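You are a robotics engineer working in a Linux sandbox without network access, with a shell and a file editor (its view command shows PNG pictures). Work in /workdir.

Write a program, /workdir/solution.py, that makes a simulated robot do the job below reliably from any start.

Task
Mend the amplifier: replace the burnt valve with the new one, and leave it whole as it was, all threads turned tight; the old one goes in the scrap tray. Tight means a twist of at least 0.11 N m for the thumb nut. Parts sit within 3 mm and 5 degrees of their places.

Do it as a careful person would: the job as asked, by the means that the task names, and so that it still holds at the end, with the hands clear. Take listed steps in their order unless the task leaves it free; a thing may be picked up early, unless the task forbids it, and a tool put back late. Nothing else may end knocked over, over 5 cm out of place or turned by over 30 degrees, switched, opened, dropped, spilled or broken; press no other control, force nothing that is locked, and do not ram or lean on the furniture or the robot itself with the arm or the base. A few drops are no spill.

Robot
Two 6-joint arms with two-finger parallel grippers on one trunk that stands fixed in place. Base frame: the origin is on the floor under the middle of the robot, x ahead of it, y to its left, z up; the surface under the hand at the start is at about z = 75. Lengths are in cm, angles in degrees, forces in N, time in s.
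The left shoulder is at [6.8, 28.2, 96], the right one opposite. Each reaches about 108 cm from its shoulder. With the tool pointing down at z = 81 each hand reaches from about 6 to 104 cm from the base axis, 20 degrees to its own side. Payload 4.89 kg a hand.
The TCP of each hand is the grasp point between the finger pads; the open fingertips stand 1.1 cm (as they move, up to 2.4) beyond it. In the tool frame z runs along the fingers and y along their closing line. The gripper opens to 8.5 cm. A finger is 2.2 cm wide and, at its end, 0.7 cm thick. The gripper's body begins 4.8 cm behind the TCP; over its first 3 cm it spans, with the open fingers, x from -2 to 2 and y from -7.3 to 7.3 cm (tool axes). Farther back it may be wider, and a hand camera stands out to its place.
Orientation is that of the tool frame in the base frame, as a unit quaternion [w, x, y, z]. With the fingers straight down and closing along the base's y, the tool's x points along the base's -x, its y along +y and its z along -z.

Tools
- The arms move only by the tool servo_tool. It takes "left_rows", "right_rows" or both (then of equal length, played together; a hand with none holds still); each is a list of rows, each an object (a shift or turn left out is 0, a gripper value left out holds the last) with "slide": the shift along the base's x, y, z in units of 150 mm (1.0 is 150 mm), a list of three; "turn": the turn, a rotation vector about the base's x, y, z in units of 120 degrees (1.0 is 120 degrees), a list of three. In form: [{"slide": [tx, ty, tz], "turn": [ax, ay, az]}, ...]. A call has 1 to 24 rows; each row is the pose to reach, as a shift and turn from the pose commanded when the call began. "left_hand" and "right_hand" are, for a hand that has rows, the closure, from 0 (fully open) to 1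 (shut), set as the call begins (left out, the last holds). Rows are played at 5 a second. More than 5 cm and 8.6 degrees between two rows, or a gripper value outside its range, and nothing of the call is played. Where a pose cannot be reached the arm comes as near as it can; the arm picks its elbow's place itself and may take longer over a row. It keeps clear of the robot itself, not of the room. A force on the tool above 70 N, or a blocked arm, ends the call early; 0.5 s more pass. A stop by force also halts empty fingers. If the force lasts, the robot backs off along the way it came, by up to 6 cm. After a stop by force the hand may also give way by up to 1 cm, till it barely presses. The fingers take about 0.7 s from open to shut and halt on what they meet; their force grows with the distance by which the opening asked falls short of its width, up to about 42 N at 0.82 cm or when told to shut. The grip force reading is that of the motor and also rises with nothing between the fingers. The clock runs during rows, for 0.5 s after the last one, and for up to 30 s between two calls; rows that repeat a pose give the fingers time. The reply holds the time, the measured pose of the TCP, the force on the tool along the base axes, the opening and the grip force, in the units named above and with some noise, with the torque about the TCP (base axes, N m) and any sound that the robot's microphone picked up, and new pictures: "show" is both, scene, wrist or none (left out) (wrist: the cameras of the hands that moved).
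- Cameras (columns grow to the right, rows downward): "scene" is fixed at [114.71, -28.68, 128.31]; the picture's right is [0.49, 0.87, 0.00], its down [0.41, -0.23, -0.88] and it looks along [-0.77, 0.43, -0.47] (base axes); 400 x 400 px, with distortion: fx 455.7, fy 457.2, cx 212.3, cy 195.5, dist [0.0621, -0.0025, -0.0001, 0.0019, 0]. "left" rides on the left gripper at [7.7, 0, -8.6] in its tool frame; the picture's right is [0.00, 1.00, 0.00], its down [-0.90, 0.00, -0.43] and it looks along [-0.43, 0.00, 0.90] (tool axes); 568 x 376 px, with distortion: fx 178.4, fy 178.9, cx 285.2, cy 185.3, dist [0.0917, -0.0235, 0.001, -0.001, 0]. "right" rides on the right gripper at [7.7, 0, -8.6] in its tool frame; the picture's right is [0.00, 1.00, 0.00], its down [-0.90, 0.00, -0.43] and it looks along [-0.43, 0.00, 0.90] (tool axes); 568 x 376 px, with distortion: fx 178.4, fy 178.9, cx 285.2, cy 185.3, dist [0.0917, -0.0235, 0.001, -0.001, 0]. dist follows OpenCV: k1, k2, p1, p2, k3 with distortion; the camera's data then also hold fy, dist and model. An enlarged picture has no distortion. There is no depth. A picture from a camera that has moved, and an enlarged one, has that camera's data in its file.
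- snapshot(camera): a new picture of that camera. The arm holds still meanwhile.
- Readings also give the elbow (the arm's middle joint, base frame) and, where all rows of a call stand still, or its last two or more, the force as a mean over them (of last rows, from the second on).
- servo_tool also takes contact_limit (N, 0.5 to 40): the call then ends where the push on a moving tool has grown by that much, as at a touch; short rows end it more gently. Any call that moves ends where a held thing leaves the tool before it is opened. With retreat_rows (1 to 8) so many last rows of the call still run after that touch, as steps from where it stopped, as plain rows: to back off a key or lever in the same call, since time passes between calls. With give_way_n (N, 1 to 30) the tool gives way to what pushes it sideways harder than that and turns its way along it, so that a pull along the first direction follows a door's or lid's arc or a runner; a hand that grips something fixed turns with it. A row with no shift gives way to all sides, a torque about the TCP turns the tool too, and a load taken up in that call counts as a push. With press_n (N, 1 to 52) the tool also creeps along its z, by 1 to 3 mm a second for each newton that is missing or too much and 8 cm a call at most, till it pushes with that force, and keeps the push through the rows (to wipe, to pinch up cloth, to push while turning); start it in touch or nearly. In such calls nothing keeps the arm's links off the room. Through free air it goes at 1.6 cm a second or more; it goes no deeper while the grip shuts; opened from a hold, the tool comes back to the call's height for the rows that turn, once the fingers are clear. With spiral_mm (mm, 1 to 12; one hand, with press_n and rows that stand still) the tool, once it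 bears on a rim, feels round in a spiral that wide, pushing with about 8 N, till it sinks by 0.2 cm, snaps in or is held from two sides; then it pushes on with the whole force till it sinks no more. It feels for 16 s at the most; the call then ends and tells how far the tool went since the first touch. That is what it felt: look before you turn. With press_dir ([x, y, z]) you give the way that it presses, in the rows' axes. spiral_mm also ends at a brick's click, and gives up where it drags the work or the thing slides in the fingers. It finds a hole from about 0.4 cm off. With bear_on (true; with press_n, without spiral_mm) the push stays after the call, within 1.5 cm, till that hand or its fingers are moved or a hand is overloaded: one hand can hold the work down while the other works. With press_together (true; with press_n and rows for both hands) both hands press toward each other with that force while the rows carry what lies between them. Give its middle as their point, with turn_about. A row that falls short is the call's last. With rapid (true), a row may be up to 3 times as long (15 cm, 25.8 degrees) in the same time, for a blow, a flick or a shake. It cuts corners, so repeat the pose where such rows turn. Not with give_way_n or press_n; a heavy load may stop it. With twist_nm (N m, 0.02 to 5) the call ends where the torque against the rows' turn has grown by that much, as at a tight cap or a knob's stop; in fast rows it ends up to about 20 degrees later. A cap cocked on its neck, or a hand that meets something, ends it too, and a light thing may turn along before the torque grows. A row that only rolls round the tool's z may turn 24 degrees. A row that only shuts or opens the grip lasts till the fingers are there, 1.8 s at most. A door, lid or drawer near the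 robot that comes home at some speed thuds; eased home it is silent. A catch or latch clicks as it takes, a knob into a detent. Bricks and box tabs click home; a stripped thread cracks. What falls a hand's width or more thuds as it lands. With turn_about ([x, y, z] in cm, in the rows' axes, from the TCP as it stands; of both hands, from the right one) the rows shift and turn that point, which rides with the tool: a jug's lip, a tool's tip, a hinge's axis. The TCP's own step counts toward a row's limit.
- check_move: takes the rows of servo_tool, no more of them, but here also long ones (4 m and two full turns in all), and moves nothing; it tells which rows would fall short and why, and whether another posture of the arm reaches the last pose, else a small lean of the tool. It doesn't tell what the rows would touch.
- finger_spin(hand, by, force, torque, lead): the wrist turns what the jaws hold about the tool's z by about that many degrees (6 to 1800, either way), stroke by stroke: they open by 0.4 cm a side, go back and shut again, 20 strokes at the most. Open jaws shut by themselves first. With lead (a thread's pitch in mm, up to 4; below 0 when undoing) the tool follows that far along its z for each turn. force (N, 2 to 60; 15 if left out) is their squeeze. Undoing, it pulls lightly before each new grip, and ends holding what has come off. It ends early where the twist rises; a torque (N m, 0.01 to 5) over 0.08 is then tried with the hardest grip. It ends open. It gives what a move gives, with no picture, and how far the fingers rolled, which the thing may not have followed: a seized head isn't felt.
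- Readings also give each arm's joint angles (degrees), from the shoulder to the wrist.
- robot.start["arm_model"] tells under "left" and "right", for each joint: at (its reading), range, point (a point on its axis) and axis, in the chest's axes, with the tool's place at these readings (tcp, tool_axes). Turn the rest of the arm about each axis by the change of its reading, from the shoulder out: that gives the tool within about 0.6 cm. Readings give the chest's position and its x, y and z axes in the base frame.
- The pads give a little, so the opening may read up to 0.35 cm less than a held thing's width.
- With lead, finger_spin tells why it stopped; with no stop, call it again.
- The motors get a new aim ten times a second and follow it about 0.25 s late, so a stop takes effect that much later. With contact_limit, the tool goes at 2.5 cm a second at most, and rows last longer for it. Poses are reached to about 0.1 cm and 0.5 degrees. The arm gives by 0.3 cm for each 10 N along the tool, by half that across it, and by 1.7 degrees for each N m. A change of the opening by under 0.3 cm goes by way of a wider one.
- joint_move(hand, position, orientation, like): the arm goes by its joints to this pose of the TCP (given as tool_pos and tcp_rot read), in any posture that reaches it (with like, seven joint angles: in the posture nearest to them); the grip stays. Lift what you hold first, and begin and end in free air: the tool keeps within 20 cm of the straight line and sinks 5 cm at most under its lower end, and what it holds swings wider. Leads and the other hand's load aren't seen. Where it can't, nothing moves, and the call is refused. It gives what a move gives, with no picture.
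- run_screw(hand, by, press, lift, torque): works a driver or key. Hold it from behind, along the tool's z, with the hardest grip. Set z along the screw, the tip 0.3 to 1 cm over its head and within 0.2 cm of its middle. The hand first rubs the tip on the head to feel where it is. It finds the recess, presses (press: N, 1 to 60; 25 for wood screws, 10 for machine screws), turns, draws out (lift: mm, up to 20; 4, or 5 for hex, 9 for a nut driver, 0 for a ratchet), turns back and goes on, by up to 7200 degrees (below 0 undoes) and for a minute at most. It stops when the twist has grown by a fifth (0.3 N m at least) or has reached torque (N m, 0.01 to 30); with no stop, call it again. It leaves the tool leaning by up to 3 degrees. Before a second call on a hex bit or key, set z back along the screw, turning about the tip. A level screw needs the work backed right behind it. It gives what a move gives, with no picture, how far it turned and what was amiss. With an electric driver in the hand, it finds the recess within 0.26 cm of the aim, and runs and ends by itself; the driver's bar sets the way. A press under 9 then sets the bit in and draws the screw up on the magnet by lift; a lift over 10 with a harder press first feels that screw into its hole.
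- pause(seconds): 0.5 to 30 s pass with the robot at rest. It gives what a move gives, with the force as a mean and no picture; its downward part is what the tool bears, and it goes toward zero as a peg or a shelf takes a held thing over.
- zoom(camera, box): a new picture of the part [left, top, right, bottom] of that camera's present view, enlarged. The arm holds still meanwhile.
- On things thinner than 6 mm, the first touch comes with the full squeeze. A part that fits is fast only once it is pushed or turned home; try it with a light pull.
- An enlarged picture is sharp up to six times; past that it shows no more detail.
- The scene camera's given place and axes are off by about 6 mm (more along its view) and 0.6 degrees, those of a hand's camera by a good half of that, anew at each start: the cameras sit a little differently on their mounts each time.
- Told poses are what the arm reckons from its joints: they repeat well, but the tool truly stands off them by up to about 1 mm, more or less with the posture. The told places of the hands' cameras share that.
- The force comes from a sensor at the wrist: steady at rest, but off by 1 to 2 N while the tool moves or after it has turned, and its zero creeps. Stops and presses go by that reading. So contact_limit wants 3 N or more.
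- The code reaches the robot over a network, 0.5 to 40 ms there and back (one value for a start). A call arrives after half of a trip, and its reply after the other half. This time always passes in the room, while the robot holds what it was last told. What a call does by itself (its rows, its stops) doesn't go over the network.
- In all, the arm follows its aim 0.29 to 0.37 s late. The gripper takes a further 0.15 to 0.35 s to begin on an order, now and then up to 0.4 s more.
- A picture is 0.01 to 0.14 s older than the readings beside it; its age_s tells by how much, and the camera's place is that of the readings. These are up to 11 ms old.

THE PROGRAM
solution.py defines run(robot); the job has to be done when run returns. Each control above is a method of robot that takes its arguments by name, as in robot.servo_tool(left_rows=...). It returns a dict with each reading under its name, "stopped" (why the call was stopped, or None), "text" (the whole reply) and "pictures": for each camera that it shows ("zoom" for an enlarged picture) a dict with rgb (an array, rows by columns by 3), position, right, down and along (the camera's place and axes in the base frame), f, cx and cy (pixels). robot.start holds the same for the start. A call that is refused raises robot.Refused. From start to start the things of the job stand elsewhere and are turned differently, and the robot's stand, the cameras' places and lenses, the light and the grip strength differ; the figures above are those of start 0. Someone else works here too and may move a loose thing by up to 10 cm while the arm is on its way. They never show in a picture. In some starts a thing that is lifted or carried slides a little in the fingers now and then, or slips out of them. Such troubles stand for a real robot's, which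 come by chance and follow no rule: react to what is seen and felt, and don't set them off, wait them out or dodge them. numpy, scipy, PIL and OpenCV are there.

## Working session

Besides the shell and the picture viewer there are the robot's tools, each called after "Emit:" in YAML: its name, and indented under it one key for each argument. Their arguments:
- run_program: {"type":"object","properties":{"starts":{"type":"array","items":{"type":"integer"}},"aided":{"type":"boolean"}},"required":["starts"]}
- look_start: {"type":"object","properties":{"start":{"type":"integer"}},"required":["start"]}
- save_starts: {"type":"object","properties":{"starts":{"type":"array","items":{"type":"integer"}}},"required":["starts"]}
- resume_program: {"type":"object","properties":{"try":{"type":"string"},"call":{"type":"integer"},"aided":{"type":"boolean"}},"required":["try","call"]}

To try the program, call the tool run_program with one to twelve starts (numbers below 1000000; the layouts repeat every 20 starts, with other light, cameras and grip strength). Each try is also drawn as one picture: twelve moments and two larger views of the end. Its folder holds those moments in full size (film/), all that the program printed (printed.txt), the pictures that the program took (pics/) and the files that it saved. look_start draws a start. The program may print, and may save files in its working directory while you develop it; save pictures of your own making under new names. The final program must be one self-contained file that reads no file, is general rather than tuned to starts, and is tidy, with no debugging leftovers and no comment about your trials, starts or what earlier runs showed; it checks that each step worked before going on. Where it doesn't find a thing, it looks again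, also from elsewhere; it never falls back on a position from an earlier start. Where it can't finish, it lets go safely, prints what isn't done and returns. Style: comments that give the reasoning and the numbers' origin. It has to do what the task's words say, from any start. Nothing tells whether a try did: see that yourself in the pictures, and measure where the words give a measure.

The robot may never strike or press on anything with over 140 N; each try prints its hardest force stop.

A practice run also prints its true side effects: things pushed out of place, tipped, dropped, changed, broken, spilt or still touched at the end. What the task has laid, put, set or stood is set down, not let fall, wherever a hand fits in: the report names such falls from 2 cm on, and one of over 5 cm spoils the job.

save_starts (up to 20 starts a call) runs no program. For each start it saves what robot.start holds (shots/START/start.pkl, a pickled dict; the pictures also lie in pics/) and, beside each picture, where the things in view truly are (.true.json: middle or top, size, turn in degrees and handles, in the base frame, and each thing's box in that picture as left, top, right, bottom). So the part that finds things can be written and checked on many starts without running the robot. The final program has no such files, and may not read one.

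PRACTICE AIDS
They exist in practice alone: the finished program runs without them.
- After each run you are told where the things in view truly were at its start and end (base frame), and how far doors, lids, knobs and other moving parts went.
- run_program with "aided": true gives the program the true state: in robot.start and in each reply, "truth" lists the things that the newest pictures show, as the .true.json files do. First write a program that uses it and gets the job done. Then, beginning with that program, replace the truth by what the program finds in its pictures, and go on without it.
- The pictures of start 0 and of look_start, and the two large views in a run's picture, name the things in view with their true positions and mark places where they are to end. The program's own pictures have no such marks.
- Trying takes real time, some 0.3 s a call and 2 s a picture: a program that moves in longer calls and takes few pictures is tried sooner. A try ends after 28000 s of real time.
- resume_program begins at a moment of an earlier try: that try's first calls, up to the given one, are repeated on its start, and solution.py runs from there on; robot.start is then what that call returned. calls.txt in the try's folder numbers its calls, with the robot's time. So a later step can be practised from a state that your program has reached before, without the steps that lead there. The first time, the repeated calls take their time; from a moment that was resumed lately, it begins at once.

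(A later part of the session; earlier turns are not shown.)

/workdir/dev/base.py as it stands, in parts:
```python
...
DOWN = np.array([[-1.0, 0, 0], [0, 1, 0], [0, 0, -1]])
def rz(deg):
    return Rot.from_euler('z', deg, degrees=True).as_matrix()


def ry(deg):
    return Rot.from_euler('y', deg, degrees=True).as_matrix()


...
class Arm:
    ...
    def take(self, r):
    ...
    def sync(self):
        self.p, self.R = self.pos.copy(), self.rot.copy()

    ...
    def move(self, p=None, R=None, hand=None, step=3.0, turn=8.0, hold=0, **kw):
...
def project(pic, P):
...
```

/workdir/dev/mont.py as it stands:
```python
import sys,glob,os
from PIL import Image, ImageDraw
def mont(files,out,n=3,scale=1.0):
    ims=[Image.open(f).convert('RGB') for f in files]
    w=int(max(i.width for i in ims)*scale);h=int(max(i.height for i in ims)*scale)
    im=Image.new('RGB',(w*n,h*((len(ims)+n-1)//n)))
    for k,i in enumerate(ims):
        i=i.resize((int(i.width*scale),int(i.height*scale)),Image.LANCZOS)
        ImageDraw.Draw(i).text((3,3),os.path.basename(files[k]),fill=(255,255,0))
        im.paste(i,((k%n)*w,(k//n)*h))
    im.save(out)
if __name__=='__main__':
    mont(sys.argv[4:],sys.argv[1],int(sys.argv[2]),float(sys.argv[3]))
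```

View /workdir/view/m.png

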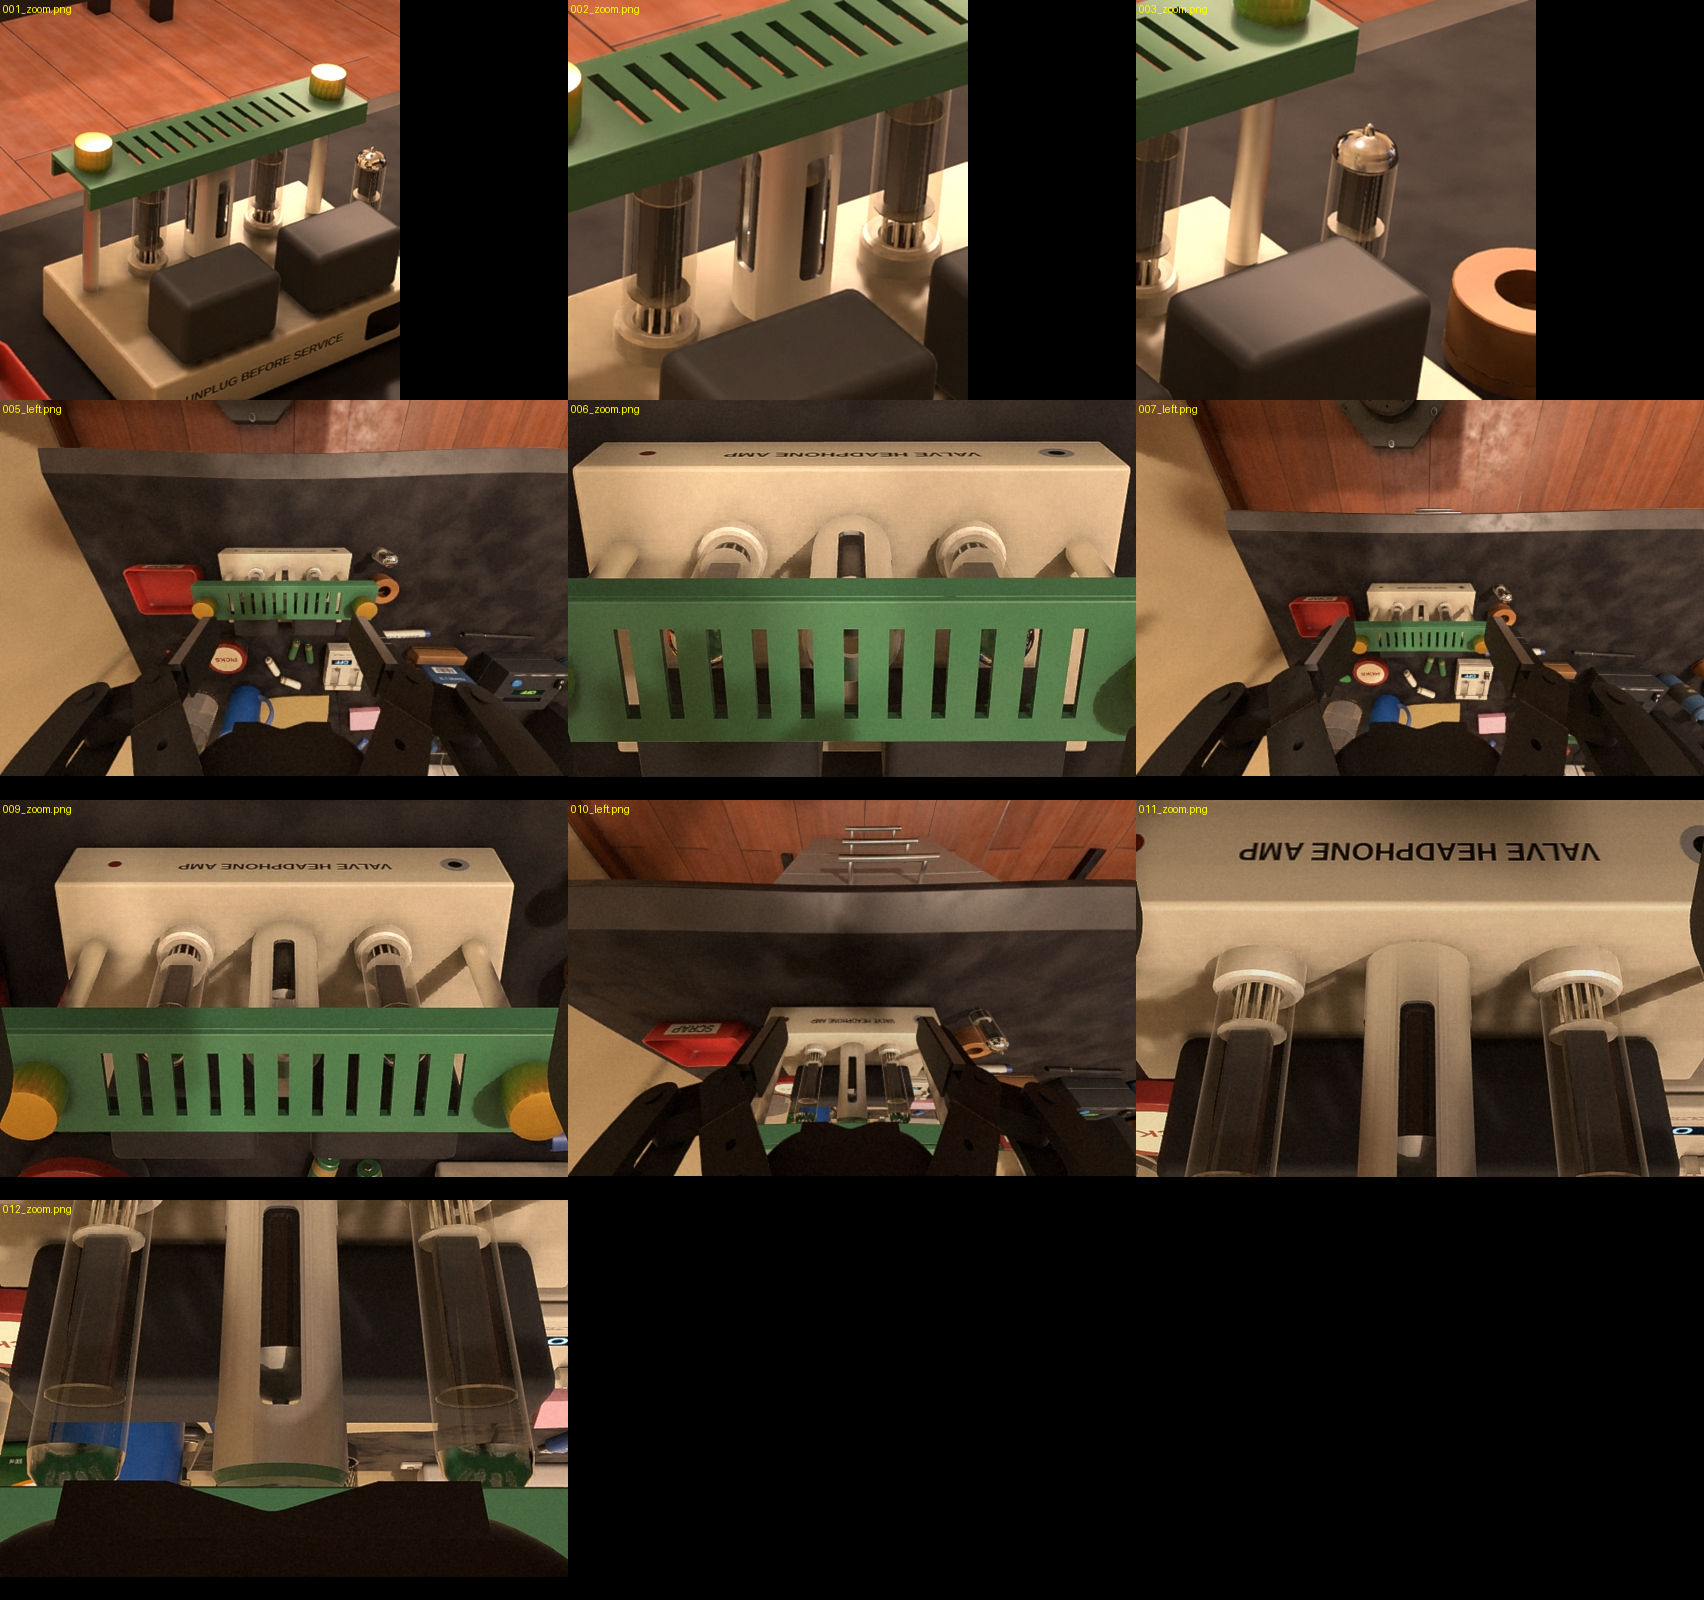

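```bash
cd /workdir; cat > dev/dbg.py <<'E'

def tr(r, name):
    return [t for t in r['truth'] if t['name'] == name]

def zoom_at(robot, cam, pic, P, half):
    u, v = project(pic, P)
    H, W = pic['rgb'].shape[:2]
    hw = half * W / H
    u = min(max(u, hw), W - hw); v = min(max(v, half), H - half)
    box = [int(u - hw), int(v - half), int(u + hw), int(v + half)]
    return robot.zoom(camera=cam, box=box)

def say(tag, A):
    r = A.last
    extra = [l for l in r['text'].split('\n') if not l.startswith(('left_', 'right_', 'chest', 'clock', 'left joints', 'right joints'))]
    print(f"{tag}: t={r['clock']} pos={A.pos} F={A.force} T={A.torque} w={A.width} g={A.grip} stop={r['stopped']} {extra}")

def tell(r, *names):
    for t in r.get('truth', []):
        if t['name'] in names:
            print('    truth', t['name'], t.get('centre', t.get('top')), t.get('yaw'), t.get('tilt'), t.get('foot_top_z'))
E
cat > dev/ex1.py <<'E'
def run(robot):
    L, R = Arm(robot, 'left'), Arm(robot, 'right')
    can = np.array([61, 13, 82.7]); nv = np.array([58.7, 28.5, 77.8])
    R.move([45, -25, 112])
    def view(p, Rm, tg, half=31):
        r = L.move(p, Rm, show='wrist')
        say('view', L)
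        pic = r['pictures']['left']
        for t in tg:
            zoom_at(robot, 'left', pic, t, half)
    L.move([50, 28.5, 95])
    view([52, 28.5, 79], ry(-20) @ DOWN, [nv + [0, 0, -1.5], nv + [0, 0, 1.5]])
    view([52, 28.5, 78], ry(-40) @ DOWN, [nv + [0, 0, -1.5], nv + [0, 0, 1.5]])
    L.move([50, 28.5, 90], DOWN)
    view([66, 28.5, 85], DOWN, [nv + [0, 0, 2], [65, 30, 77]], 40)
    L.move([58.7, 36, 90], rz(-90) @ DOWN)
    view([58.7, 34, 79], rz(-90) @ ry(-20) @ DOWN, [nv + [0, 0, -1.5], nv + [0, 0, 1.5]])
    L.move([58.7, 36, 90], rz(-90) @ DOWN)
    L.move([48, 26, 92], rz(-45) @ DOWN)
    view([52, 22, 88], rz(-45) @ ry(-15) @ DOWN, [can - [0, 0, 2.5]])
    L.move([48, 4, 92], rz(45) @ DOWN)
    view([52, 4, 86], rz(45) @ ry(-15) @ DOWN, [can - [0, 0, 2.5]])
E
cat dev/base.py dev/dbg.py dev/ex1.py > solution.py
```

```text
(no output)
```

Emit:
run_program:
  starts: [0]
  aided: true

```text
start 0: the program ran to its end; ended at 24 s after 23 calls; force stops 0; side effects: none; picture: runs/003_start0/film.png
truly, at the start (base frame, cm): valve guard middle [61.0, 13.0, 87.2], turned -90.0 degrees; new valve middle [58.7, 28.5, 77.8], turned -166.0 degrees; power valve middle [61.0, 17.4, 83.1], turned -90.0 degrees; power valve middle [61.0, 8.6, 83.1], turned -90.0 degrees; screening can middle [61.0, 13.0, 82.7], turned -90.0 degrees; thumb nut middle [61.0, 21.5, 88.7], turned -90.0 degrees; thumb nut middle [61.0, 4.5, 88.7], turned -90.0 degrees; burnt valve middle [61.0, 13.0, 82.2], turned -90.0 degrees; scrap top [65.0, -7.0, 75.4], turned -90.0 degrees; valve holder middle [65.0, 30.0, 76.2], turned -90.0 degrees; scrap tray middle [65.0, -7.0, 76.4], turned -90.0 degrees; amplifier middle [64.0, 13.0, 81.9], turned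 -90.0 degrees; marker middle [75.8, 34.9, 75.7], turned -86.0 degrees; charger switch middle [80.7, 28.6, 78.0], turned to -12.0 degrees (shut -12.0, open 12.0); drive middle [81.8, 44.0, 80.8], turned -90.0 degrees; guitar pick middle [76.9, -6.9, 75.1], turned -90.0 degrees
truly, at the end (base frame, cm): valve guard middle [64.9, 14.3, 87.2], turned -113.0 degrees; new valve middle [58.7, 28.5, 77.8], turned -166.0 degrees; power valve middle [66.6, 18.3, 83.1], turned -113.0 degrees; power valve middle [63.2, 10.2, 83.1], turned -113.0 degrees; screening can middle [64.9, 14.3, 82.7], turned -113.0 degrees; thumb nut middle [68.2, 22.1, 88.7], turned -113.0 degrees; thumb nut middle [61.6, 6.4, 88.7], turned -113.0 degrees; burnt valve middle [64.9, 14.3, 82.2], turned -113.0 degrees; scrap top [65.0, -7.0, 75.4], turned -90.0 degrees; scrap tray middle [65.0, -7.0, 76.4], turned -90.0 degrees; amplifier middle [67.7, 13.1, 81.9], turned -113.0 degrees; tin lid middle [80.0, 1.0, 77.8], turned -90.0 degrees; guitar pick middle [76.9, -6.9, 75.1], turned -90.0 degrees; pick tin middle [80.0, 1.0, 76.5], turned -90.0 degrees; valve holder middle [65.0, 30.0, 76.2], turned -90.0 degrees; battery middle [80.0, 15.0, 75.7], turned -104.0 degrees
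truly, parts that move: charger switch turns from -12 (shut) to 12 (open) degrees: -12 at the start, -12 to -12 on the way, -12 at the end; second spring contact slides from 0 (shut) to 4 (open) mm: -0 at the start, -0 to -0 on the way, -0 at the end; first spring contact slides from 0 (shut) to 4 (open) mm: -0 at the start, -0 to -0 on the way, -0 at the end
view: t=5.5 pos=[51.95 28.53 79.01] F=[-0.5  0.1  0.9] T=[-0.01  0.    0.01] w=8.53 g=0.0 stop=None []
view: t=6.8 pos=[51.99 28.47 77.98] F=[-0.6  0.5  1.5] T=[-0.05  0.07 -0.01] w=8.53 g=0.1 stop=None []
view: t=10.3 pos=[65.93 28.75 86.  ] F=[-11.8  11.   24.7] T=[-1.45 -0.42 -0.66] w=8.47 g=0.0 stop=None []
view: t=15.0 pos=[58.66 34.04 78.92] F=[-1.6 -0.3  0.8] T=[ 0.16 -0.23  0.11] w=8.53 g=0.1 stop=None []
view: t=19.5 pos=[51.97 22.03 88.  ] F=[-1.2 -0.1  0.7] T=[ 0.08 -0.15  0.05] w=8.53 g=0.0 stop=None []
view: t=23.8 pos=[51.98  3.97 85.98] F=[-0.2  0.9  0.5] T=[-0.17  0.01 -0.01] w=8.53 g=0.2 stop=None []
```

```bash
cd /workdir; python3 dev/mont.py view/m.png 3 1 $(ls runs/003_start0/pics/*.png | tail -n +4)
```

```text
(no output)
```

View /workdir/view/m.png

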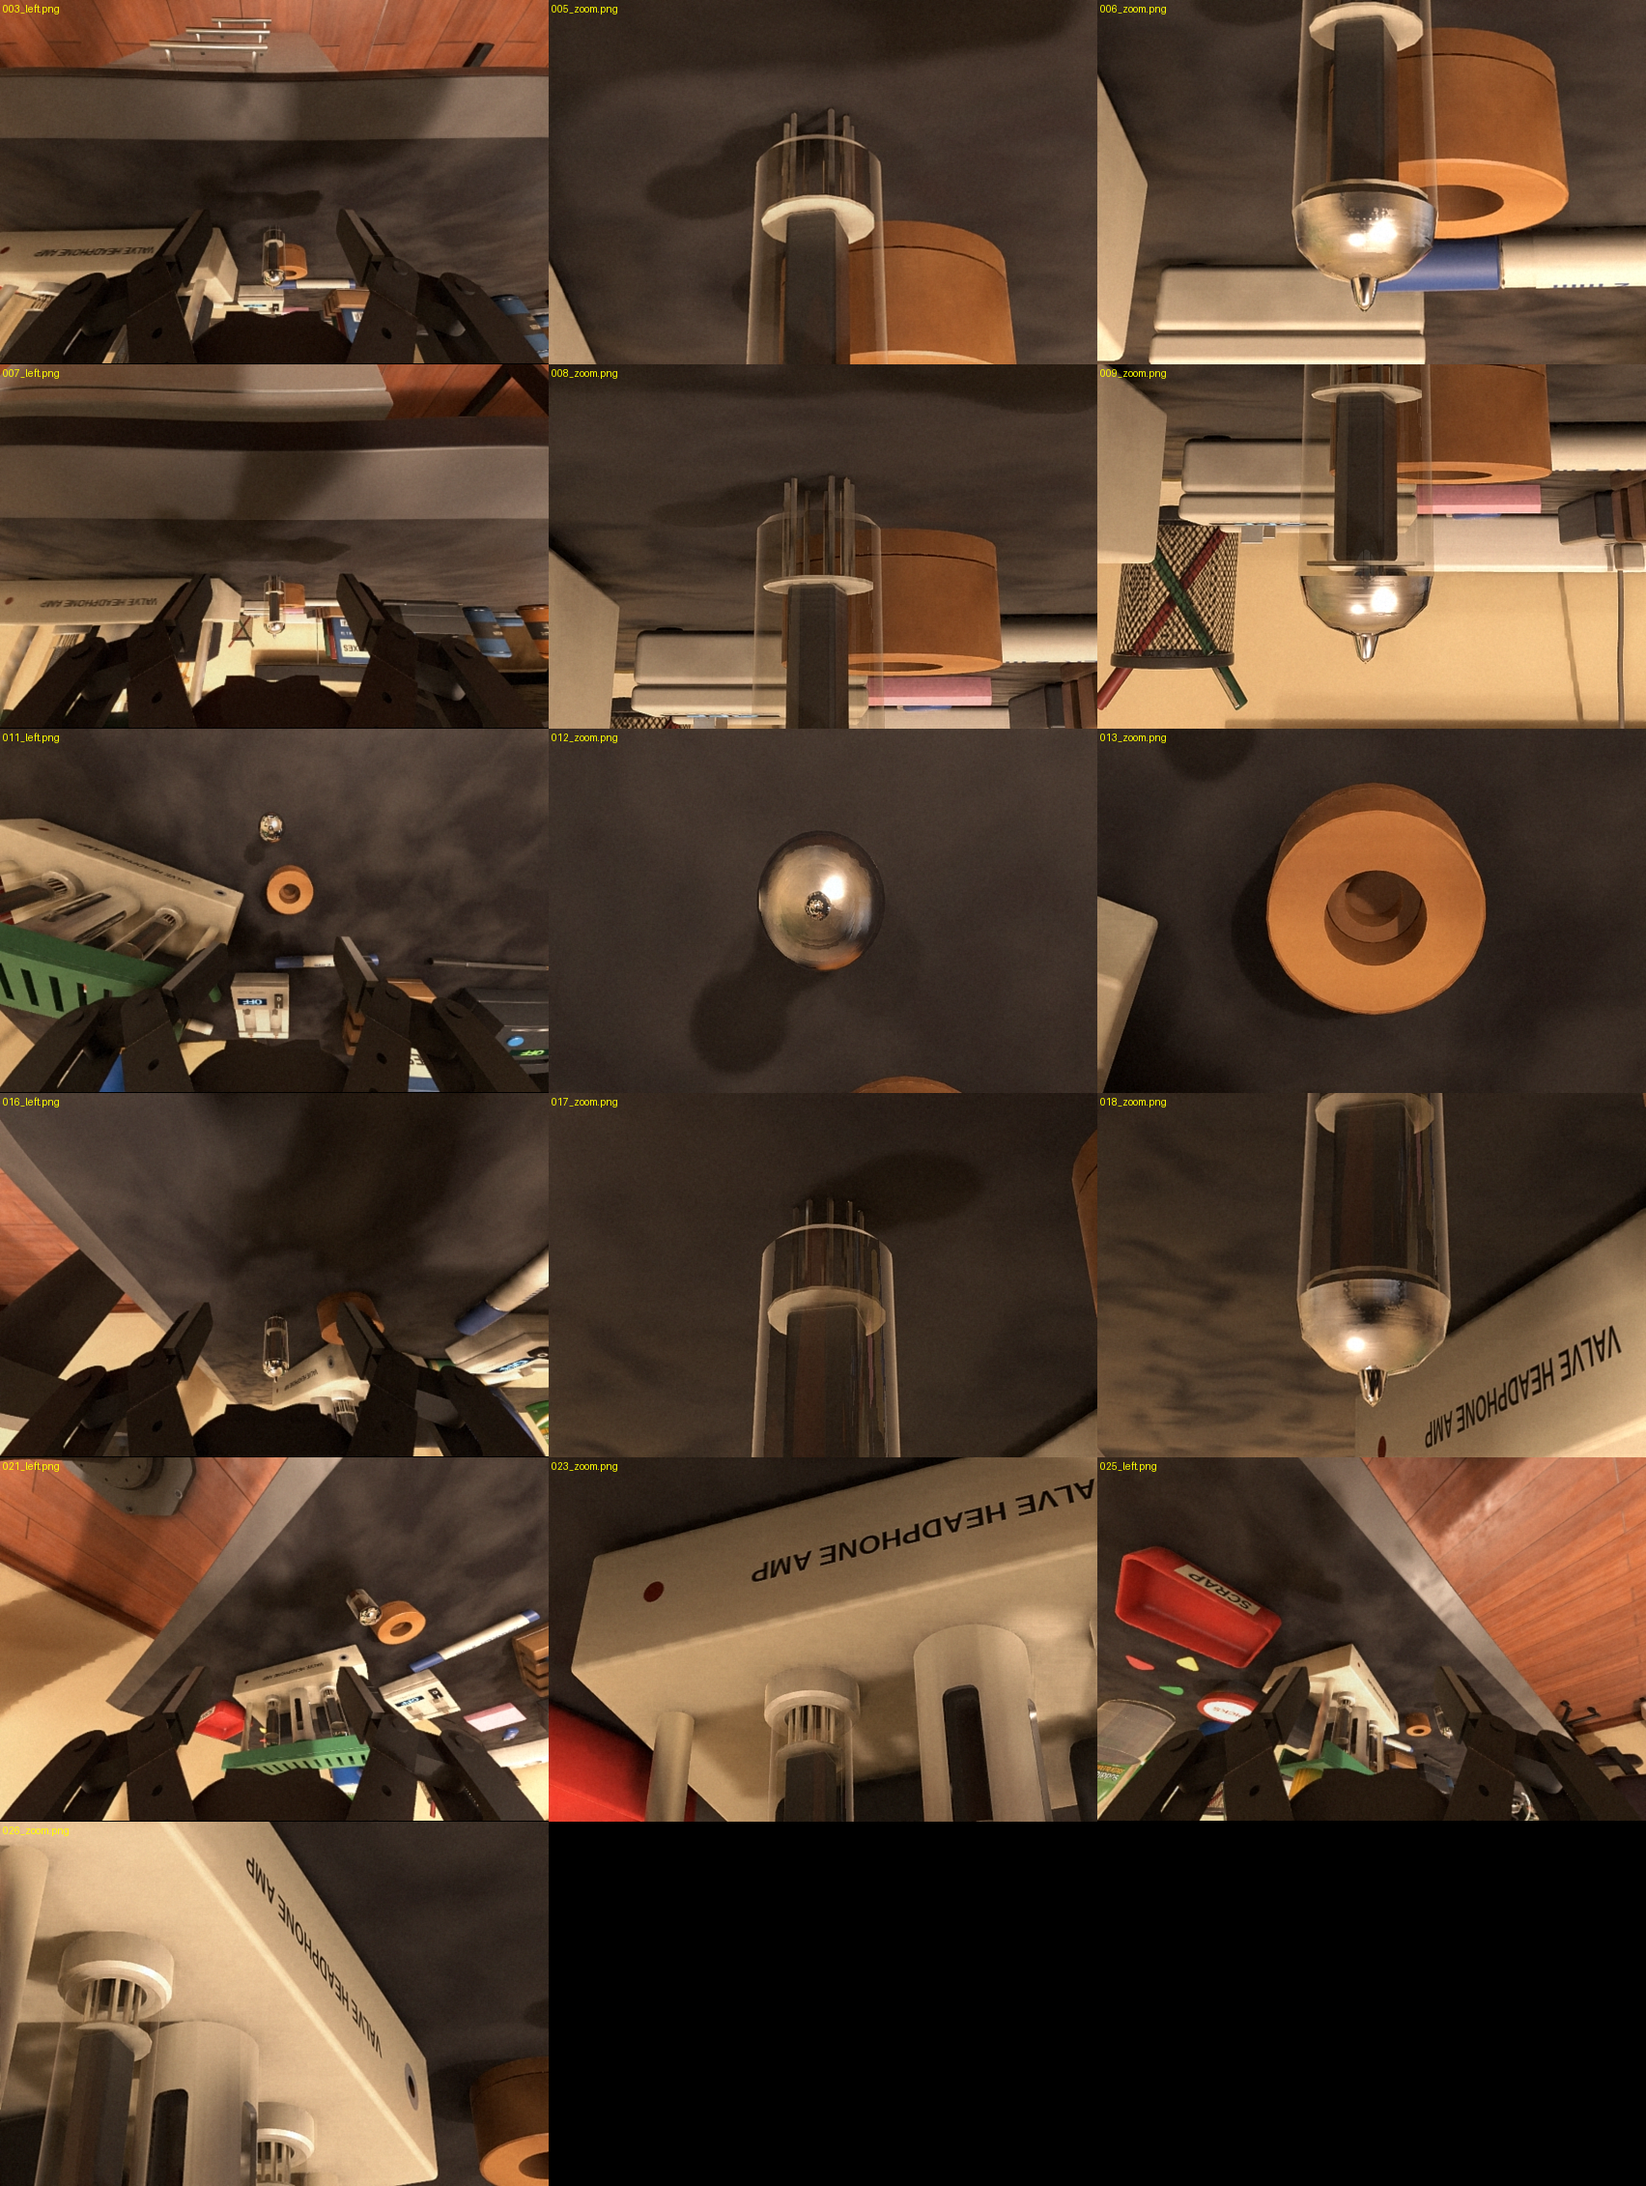

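```bash
cd /workdir; cat > dev/ex1.py <<'E'
def run(robot):
    L, R = Arm(robot, 'left'), Arm(robot, 'right')
    can = np.array([61, 13, 82.7]); nv = np.array([58.7, 28.5, 77.8])
    R.move([45, -25, 112])
    nut = np.array([61, 21.5, 88.7])
    L.move([61, 21.5, 96], hand=0.5)
    r = L.move([61, 21.5, 91.5], show='wrist'); say('above', L)
    zoom_at(robot, 'scene', robot.start['pictures']['scene'], nut, 33)
    r = L.move([61, 21.5, 90.2], contact_limit=5); say('at', L)
    zoom_at(robot, 'scene', robot.start['pictures']['scene'], nut, 33)
    r = L.move(hand=1.0, hold=4, show='both'); say('shut', L)
    zoom_at(robot, 'scene', robot.start['pictures']['scene'], nut, 33)
    zoom_at(robot, 'left', r['pictures']['left'], nut, 45)
    print(r['text'])
    for k in range(8):
        r = L.take(robot.finger_spin(hand='left', by=-360, force=30, lead=-0.7))
        say('spin', L)
        r = zoom_at(robot, 'scene', robot.start['pictures']['scene'], nut, 33)
        tell(r, 'thumb nut', 'amplifier')
        if L.width < 2.5: break
E
cat dev/base.py dev/dbg.py dev/ex1.py > solution.py
```

```text
(no output)
```

Emit:
run_program:
  starts: [0]
  aided: true

```text
start 0: the program ran to its end; ended at 245 s after 23 calls; force stops 0; side effects: va nut0 is still touched; picture: runs/004_start0/film.png
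truly, at the start (base frame, cm): valve guard middle [61.0, 13.0, 87.2], turned -90.0 degrees; new valve middle [58.7, 28.5, 77.8], turned -166.0 degrees; power valve middle [61.0, 17.4, 83.1], turned -90.0 degrees; power valve middle [61.0, 8.6, 83.1], turned -90.0 degrees; screening can middle [61.0, 13.0, 82.7], turned -90.0 degrees; thumb nut middle [61.0, 21.5, 88.7], turned -90.0 degrees; thumb nut middle [61.0, 4.5, 88.7], turned -90.0 degrees; burnt valve middle [61.0, 13.0, 82.2], turned -90.0 degrees; scrap top [65.0, -7.0, 75.4], turned -90.0 degrees; valve holder middle [65.0, 30.0, 76.2], turned -90.0 degrees; scrap tray middle [65.0, -7.0, 76.4], turned -90.0 degrees; amplifier middle [64.0, 13.0, 81.9], turned -90.0 degrees; marker middle [75.8, 34.9, 75.7], turned -86.0 degrees; charger switch middle [80.7, 28.6, 78.0], turned to -12.0 degrees (shut -12.0, open 12.0); drive middle [81.8, 44.0, 80.8], turned -90.0 degrees; guitar pick middle [76.9, -6.9, 75.1], turned -90.0 degrees
truly, at the end (base frame, cm): valve guard middle [61.0, 13.0, 87.2], turned -90.0 degrees; new valve middle [58.7, 28.5, 77.8], turned -166.0 degrees; power valve middle [61.0, 17.4, 83.1], turned -90.0 degrees; power valve middle [61.0, 8.6, 83.1], turned -90.0 degrees; screening can middle [61.0, 13.0, 82.7], turned -90.0 degrees; thumb nut middle [61.0, 21.5, 89.7], turned 60.0 degrees; thumb nut middle [61.0, 4.5, 88.7], turned -90.0 degrees; burnt valve middle [61.0, 13.0, 82.2], turned -90.0 degrees; scrap top [65.0, -7.0, 75.4], turned -90.0 degrees; amplifier middle [64.0, 13.0, 81.9], turned -90.0 degrees; valve holder middle [65.0, 30.0, 76.2], turned -90.0 degrees; charger switch middle [80.7, 28.6, 78.0], turned to -12.0 degrees (shut -12.0, open 12.0); marker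 middle [75.8, 34.9, 75.7], turned -86.0 degrees; battery middle [80.0, 15.0, 75.7], turned -104.0 degrees; battery middle [81.0, 18.3, 75.7], turned -82.0 degrees; second spring contact middle [83.5, 24.0, 77.6], slid to -0.0 (shut 0.0, open 0.4)
truly, parts that move: charger switch turns from -12 (shut) to 12 (open) degrees: -12 at the start, -12 to -12 on the way, -12 at the end; second spring contact slides from 0 (shut) to 4 (open) mm: -0 at the start, -0 to -0 on the way, -0 at the end
turn about the tool's z of: [180.0, -160.0]
chest position: [-0.02, 0.0, 96.01]
chest axes: [[1.0, 0.0, 0.0002], [0.0, 1.0, 0.0], [-0.0002, 0.0, 1.0]]
spin: t=45.9 pos=[61.01 21.49 90.55] F=[ 0.2  0.4 -0.7] T=[-0.05  0.02 -0.01] w=3.26 g=0.2 stop=None ['fingers rolled: -360.0', 'strokes: 4']
    truth thumb nut [61.0, 21.5, 88.8] -90.0 0 [88.1, 89.6]
    truth thumb nut [61.0, 4.5, 88.7] -90.0 0 [88.0, 89.5]
    truth amplifier [64.0, 13.0, 81.9] -90.0 0 [75.0, 88.9]
spin: t=83.7 pos=[61.08 21.51 90.64] F=[ 0.   0.3 -0.5] T=[-0.05  0.    0.  ] w=3.26 g=0.1 stop=None ['fingers rolled: -360.0', 'strokes: 4']
    truth thumb nut [61.0, 21.5, 88.9] -90.0 0 [88.2, 89.7]
    truth thumb nut [61.0, 4.5, 88.7] -90.0 0 [88.0, 89.5]
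    truth amplifier [64.0, 13.0, 81.9] -90.0 0 [75.0, 88.9]
spin: t=122.0 pos=[61.06 21.51 90.78] F=[-0.3  0.2 -0.5] T=[-0.03 -0.05  0.01] w=3.26 g=0.1 stop=None ['fingers rolled: -360.0', 'strokes: 4']
    truth thumb nut [61.0, 21.5, 89.0] -90.0 0 [88.2, 89.7]
    truth thumb nut [61.0, 4.5, 88.7] -90.0 0 [88.0, 89.5]
    truth amplifier [64.0, 13.0, 81.9] -90.0 0 [75.0, 88.9]
spin: t=159.3 pos=[60.95 21.53 90.89] F=[-0.1 -0.1 -0.7] T=[ 0.02 -0.01  0.01] w=3.26 g=0.1 stop=None ['fingers rolled: -360.0', 'strokes: 4']
    truth thumb nut [61.0, 21.5, 89.1] -91.0 0 [88.3, 89.8]
    truth thumb nut [61.0, 4.5, 88.7] -90.0 0 [88.0, 89.5]
    truth amplifier [64.0, 13.0, 81.9] -90.0 0 [75.0, 88.9]
spin: t=197.4 pos=[60.94 21.53 90.99] F=[ 0.2  0.1 -0.7] T=[-0.03  0.02  0.01] w=3.26 g=0.0 stop=None ['fingers rolled: -360.0', 'strokes: 4']
    truth thumb nut [61.0, 21.5, 89.1] -91.0 0 [88.4, 89.9]
    truth thumb nut [61.0, 4.5, 88.7] -90.0 0 [88.0, 89.5]
    truth amplifier [64.0, 13.0, 81.9] -90.0 0 [75.0, 88.9]
spin: t=235.7 pos=[61.01 21.54 91.09] F=[ 0.   0.  -0.4] T=[-0.02  0.    0.  ] w=3.26 g=0.0 stop=None ['fingers rolled: -360.0', 'strokes: 4']
    truth thumb nut [61.0, 21.5, 89.2] -90.0 0 [88.5, 90.0]
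    truth thumb nut [61.0, 4.5, 88.7] -90.0 0 [88.0, 89.5]
    truth amplifier [64.0, 13.0, 81.9] -90.0 0 [75.0, 88.9]
spin: t=244.9 pos=[60.99 21.55 91.63] F=[ 1.5  2.1 -1.6] T=[-0.43  0.24 -0.03] w=2.21 g=42.2 stop=it has come off its thread and is still held ['fingers rolled: -150.0', 'strokes: 2', 'stopped: it has come off its thread and is still held']
    truth thumb nut [61.0, 21.5, 89.7] 60.0 3 [88.9, 90.6]
    truth thumb nut [61.0, 4.5, 88.7] -90.0 0 [88.0, 89.5]
    truth amplifier [64.0, 13.0, 81.9] -90.0 0 [75.0, 88.9]
```

```bash
cd /workdir; head -30 runs/004_start0/printed.txt; cat runs/004_start0/calls.txt; python3 dev/mont.py view/m.png 4 0.9 $(ls runs/004_start0/pics/*.png | tail -n +4)
```

```text
above: t=4.9 pos=[60.97 21.45 91.44] F=[-0.1  0.1  0.3] T=[-0.01  0.   -0.01] w=4.25 g=0.0 stop=None []
at: t=6.1 pos=[60.99 21.53 90.23] F=[-0.2  0.8  2.1] T=[-0.07  0.03  0.01] w=4.25 g=0.1 stop=None []
shut: t=8.3 pos=[61.01 21.48 90.43] F=[-1.8  0.8  6.9] T=[0.01 0.   0.01] w=2.21 g=42.2 stop=None []
clock: 8.3
left_tool_pos: [61.01, 21.48, 90.43]
left_tcp_rot: [0.001, 0.001, 1.0, 0.001]
left_wrist_force: [-1.8, 0.8, 6.9]
left_mean force: [-1.31, 0.31, 5.75]
left_ft_torque: [0.01, 0.0, 0.01]
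left_width: 2.21
left_gripper_force: 42.2
left_joint angles: [7.3, 19.7, 0.0, 103.4, 123.1, 90.1, 7.2]
left_elbow: [20.1, 39.52, 136.01]
right_tool_pos: [44.98, -24.96, 112.0]
right_tcp_rot: [0.0, 0.0, 1.0, 0.0]
right_wrist_force: [-0.2, 0.1, 0.4]
right_mean force: [-0.03, 0.22, 0.31]
right_ft_torque: [-0.02, -0.01, 0.01]
right_width: 8.53
right_gripper_force: 0.0
right_joint angles: [5.2, -11.9, 0.0, 104.0, 92.0, 90.0, 5.3]
right_elbow: [-2.79, -42.1, 137.61]
left joints allow a turn about the tool's z of: [180.0, -160.0]
chest position: [-0.02, 0.0, 96.01]
chest axes: [[1.0, 0.0, 0.0002], [0.0, 1.0, 0.0], [-0.0002, 0.0, 1.0]]
spin: t=45.9 pos=[61.01 21.49 90.55] F=[ 0.2  0.4 -0.7] T=[-0.05  0.02 -0.01] w=3.26 g=0.2 stop=None ['fingers rolled: -360.0', 'strokes: 4']
    truth thumb nut [61.0, 21.5, 88.8] -90.0 0 [88.1, 89.6]
    truth thumb nut [61.0, 4.5, 88.7] -90.0 0 [88.0, 89.5]
    truth amplifier [64.0, 13.0, 81.9] -90.0 0 [75.0, 88.9]
spin: t=83.7 pos=[61.08 21.51 90.64] F=[ 0.   0.3 -0.5] T=[-0.05  0.    0.  ] w=3.26 g=0.1 stop=None ['fingers rolled: -360.0', 'strokes: 4']
1 1.9 s servo_tool
2 3.9 s servo_tool
3 4.9 s servo_tool
4 4.9 s zoom
5 6.1 s servo_tool
6 6.1 s zoom
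7 8.3 s servo_tool
8 8.4 s zoom
9 8.4 s zoom
10 45.9 s finger_spin
11 45.9 s zoom
12 83.7 s finger_spin
13 83.7 s zoom
14 122.0 s finger_spin
15 122.0 s zoom
16 159.3 s finger_spin
17 159.3 s zoom
18 197.4 s finger_spin
19 197.5 s zoom
20 235.7 s finger_spin
21 235.7 s zoom
22 244.9 s finger_spin
23 245.0 s zoom
```

View /workdir/view/m.png

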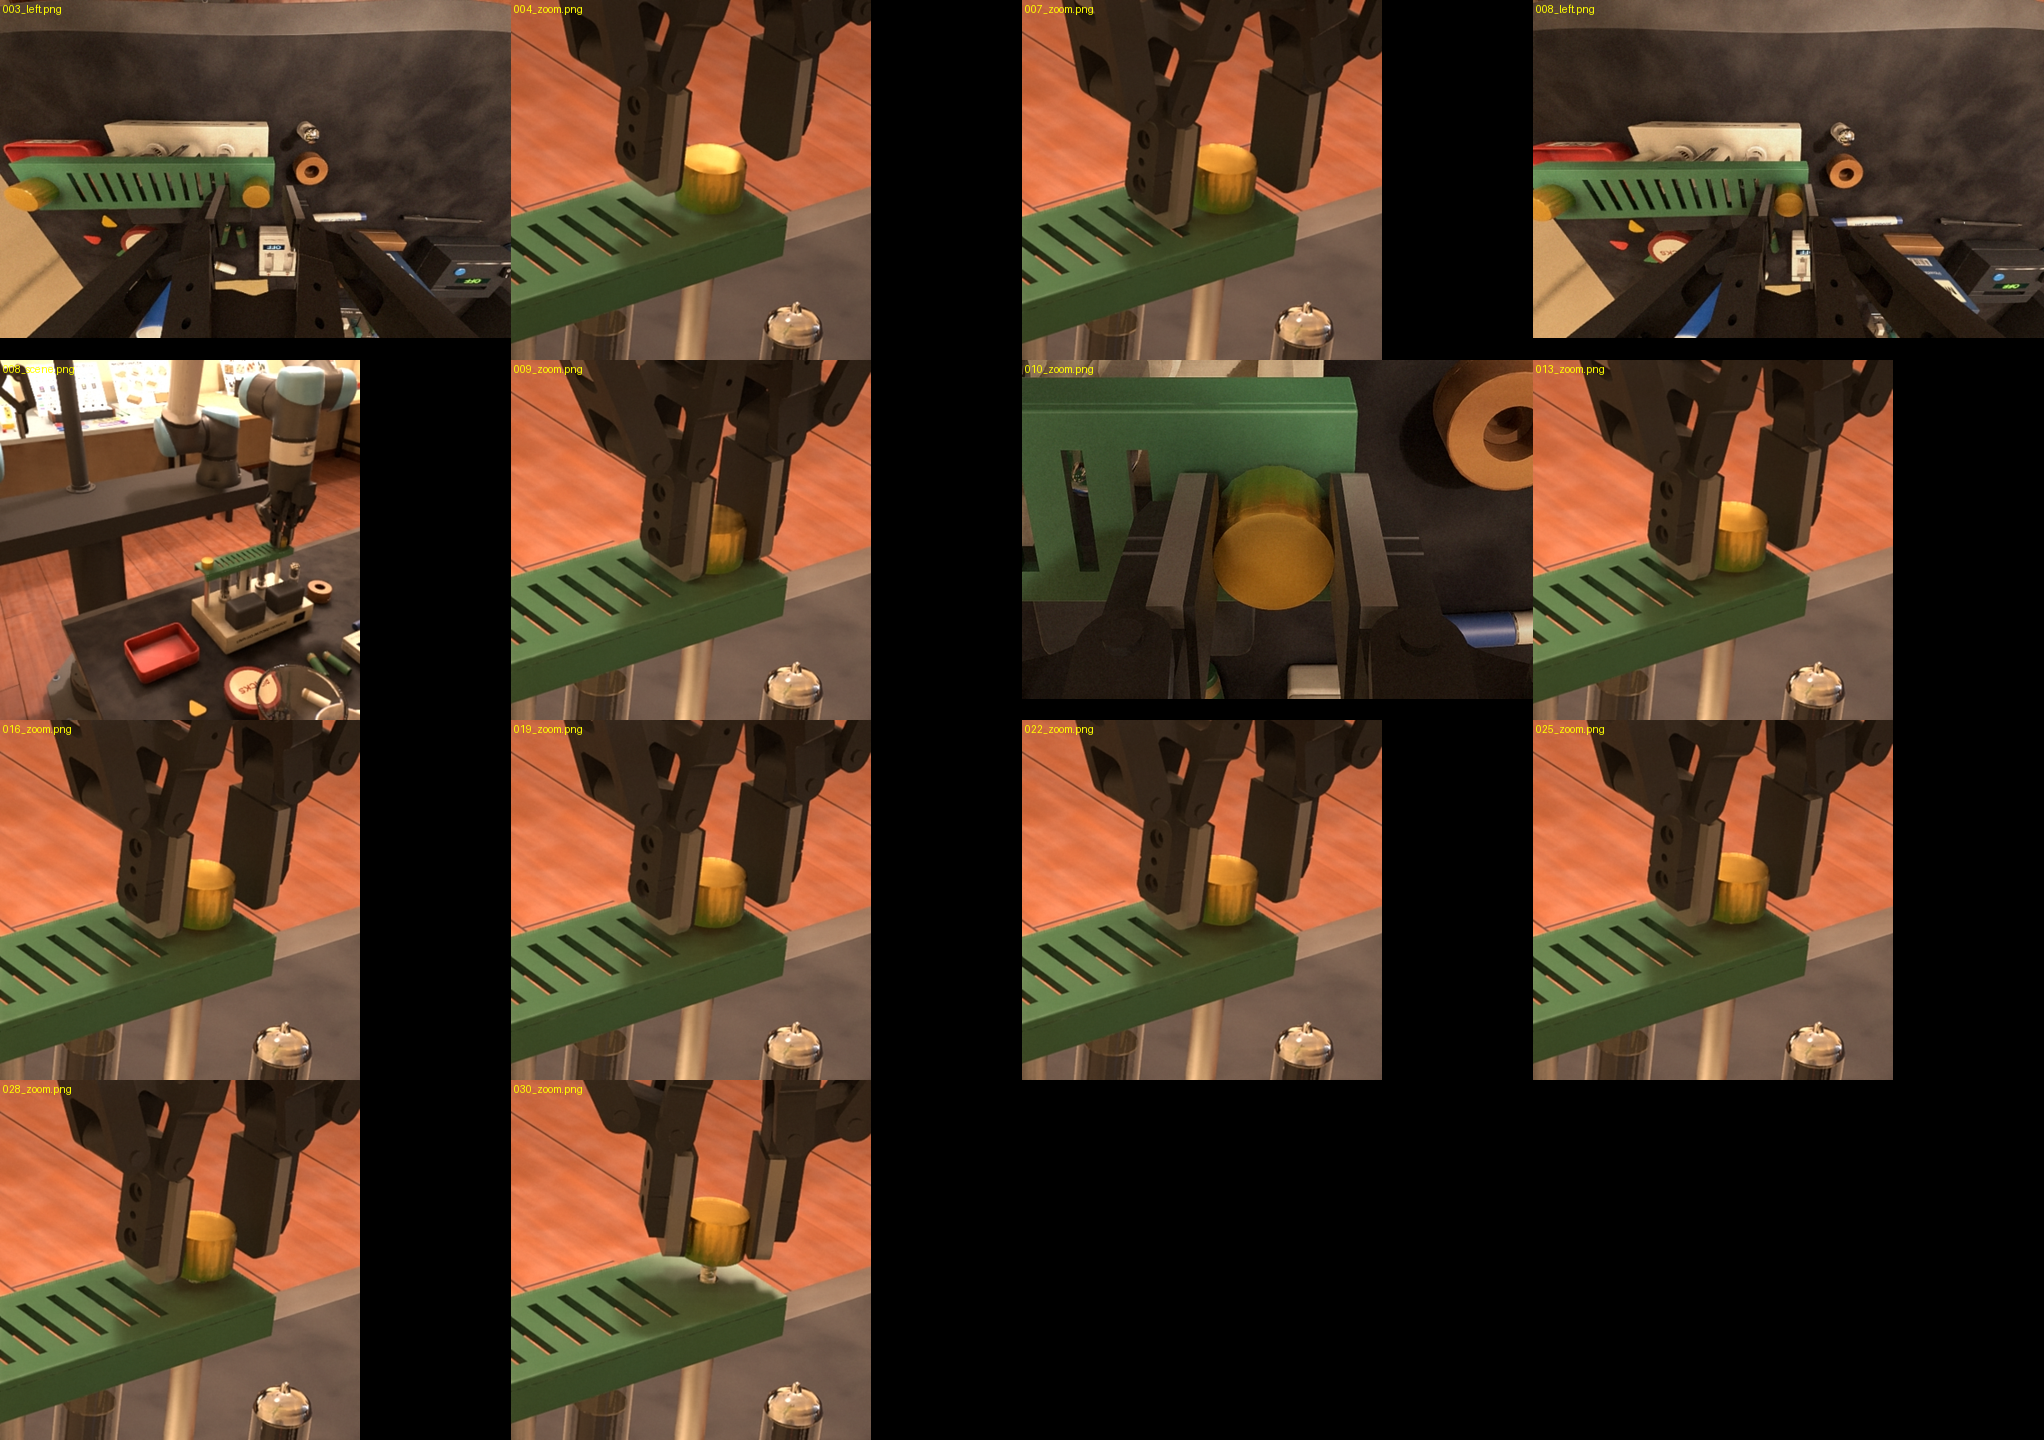

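```bash
cd /workdir; cat > dev/ex1.py <<'E'
def run(robot):
    L, R = Arm(robot, 'left'), Arm(robot, 'right')
    sc = robot.snapshot(camera='scene')['pictures']['scene']
    def cl(w): return 1 - w / 8.5
    L.move(L.p + [0, 0, 4]); say('up', L)
    L.move([50, 42, 94], DOWN)
    L.move([50, 42, 79])
    L.move([50, 42, 76.5], contact_limit=4); say('down', L)
    r = L.move(hand=cl(4), hold=4, show='wrist'); tell(r, 'thumb nut')
    L.move([50, 42, 100])
    # second nut, own strokes
    nut = np.array([61, 4.5, 88.7])
    R.move([61, 4.5, 100], hand=cl(3.6))
    R.move([61, 4.5, 90.6]); say('at', R); print(R.last['text'])
    def roll(deg, dz=0.0, **kw):
        n = math.ceil(abs(deg) / 23.9)
        rows = [{'slide': [0, 0, dz * (i + 1) / n / 15], 'turn': [0, 0, deg * (i + 1) / n / 120]} for i in range(n)]
        try:
            r = R.rows(rows, **kw)
        except robot.Refused as e:
            print('refused', e)
            return None
        R.p = R.p + [0, 0, dz]; R.R = rz(deg) @ R.R
        return r
    roll(-120); say('back', R); print(R.last['text'])
    for k in range(7):
        R.move(hand=1.0); say('shut', R)
        if roll(240, 0.053) is None: 
            roll(120, 0.027); roll(120, 0.027)
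        say('turned', R)
        R.move(hand=cl(3.3)); say('open', R)
        if roll(-240) is None:
            roll(-120); roll(-120)
        say('back', R)
    r = robot.snapshot(camera='scene'); tell(r, 'thumb nut', 'amplifier')
    roll(120)
    r = R.take(robot.finger_spin(hand='right', by=-1000, force=30, lead=-0.8)); say('spin', R)
    r = robot.snapshot(camera='scene'); tell(r, 'thumb nut', 'amplifier')
    R.sync()
    R.move(R.p + [0, 0, 4]); say('up', R)
    R.move([50, -8, 94], DOWN)
    R.move([50, -8, 79])
    R.move([50, -8, 76.5], contact_limit=4); say('down', R)
    r = R.move(hand=cl(4), hold=4, show='wrist'); tell(r, 'thumb nut')
    R.move([50, -8, 100]); R.move([45, -25, 110])
    r = L.move([61, 21.5, 94], show='wrist'); zoom_at(robot, 'left', r['pictures']['left'], [61, 21.5, 88], 31)
    r = L.move([68.7, 21.5, 92], show='wrist'); zoom_at(robot, 'left', r['pictures']['left'], [61, 21.5, 88], 31)
E
cat dev/base.py dev/dbg.py dev/ex1.py > solution.py
```

```text
(no output)
```

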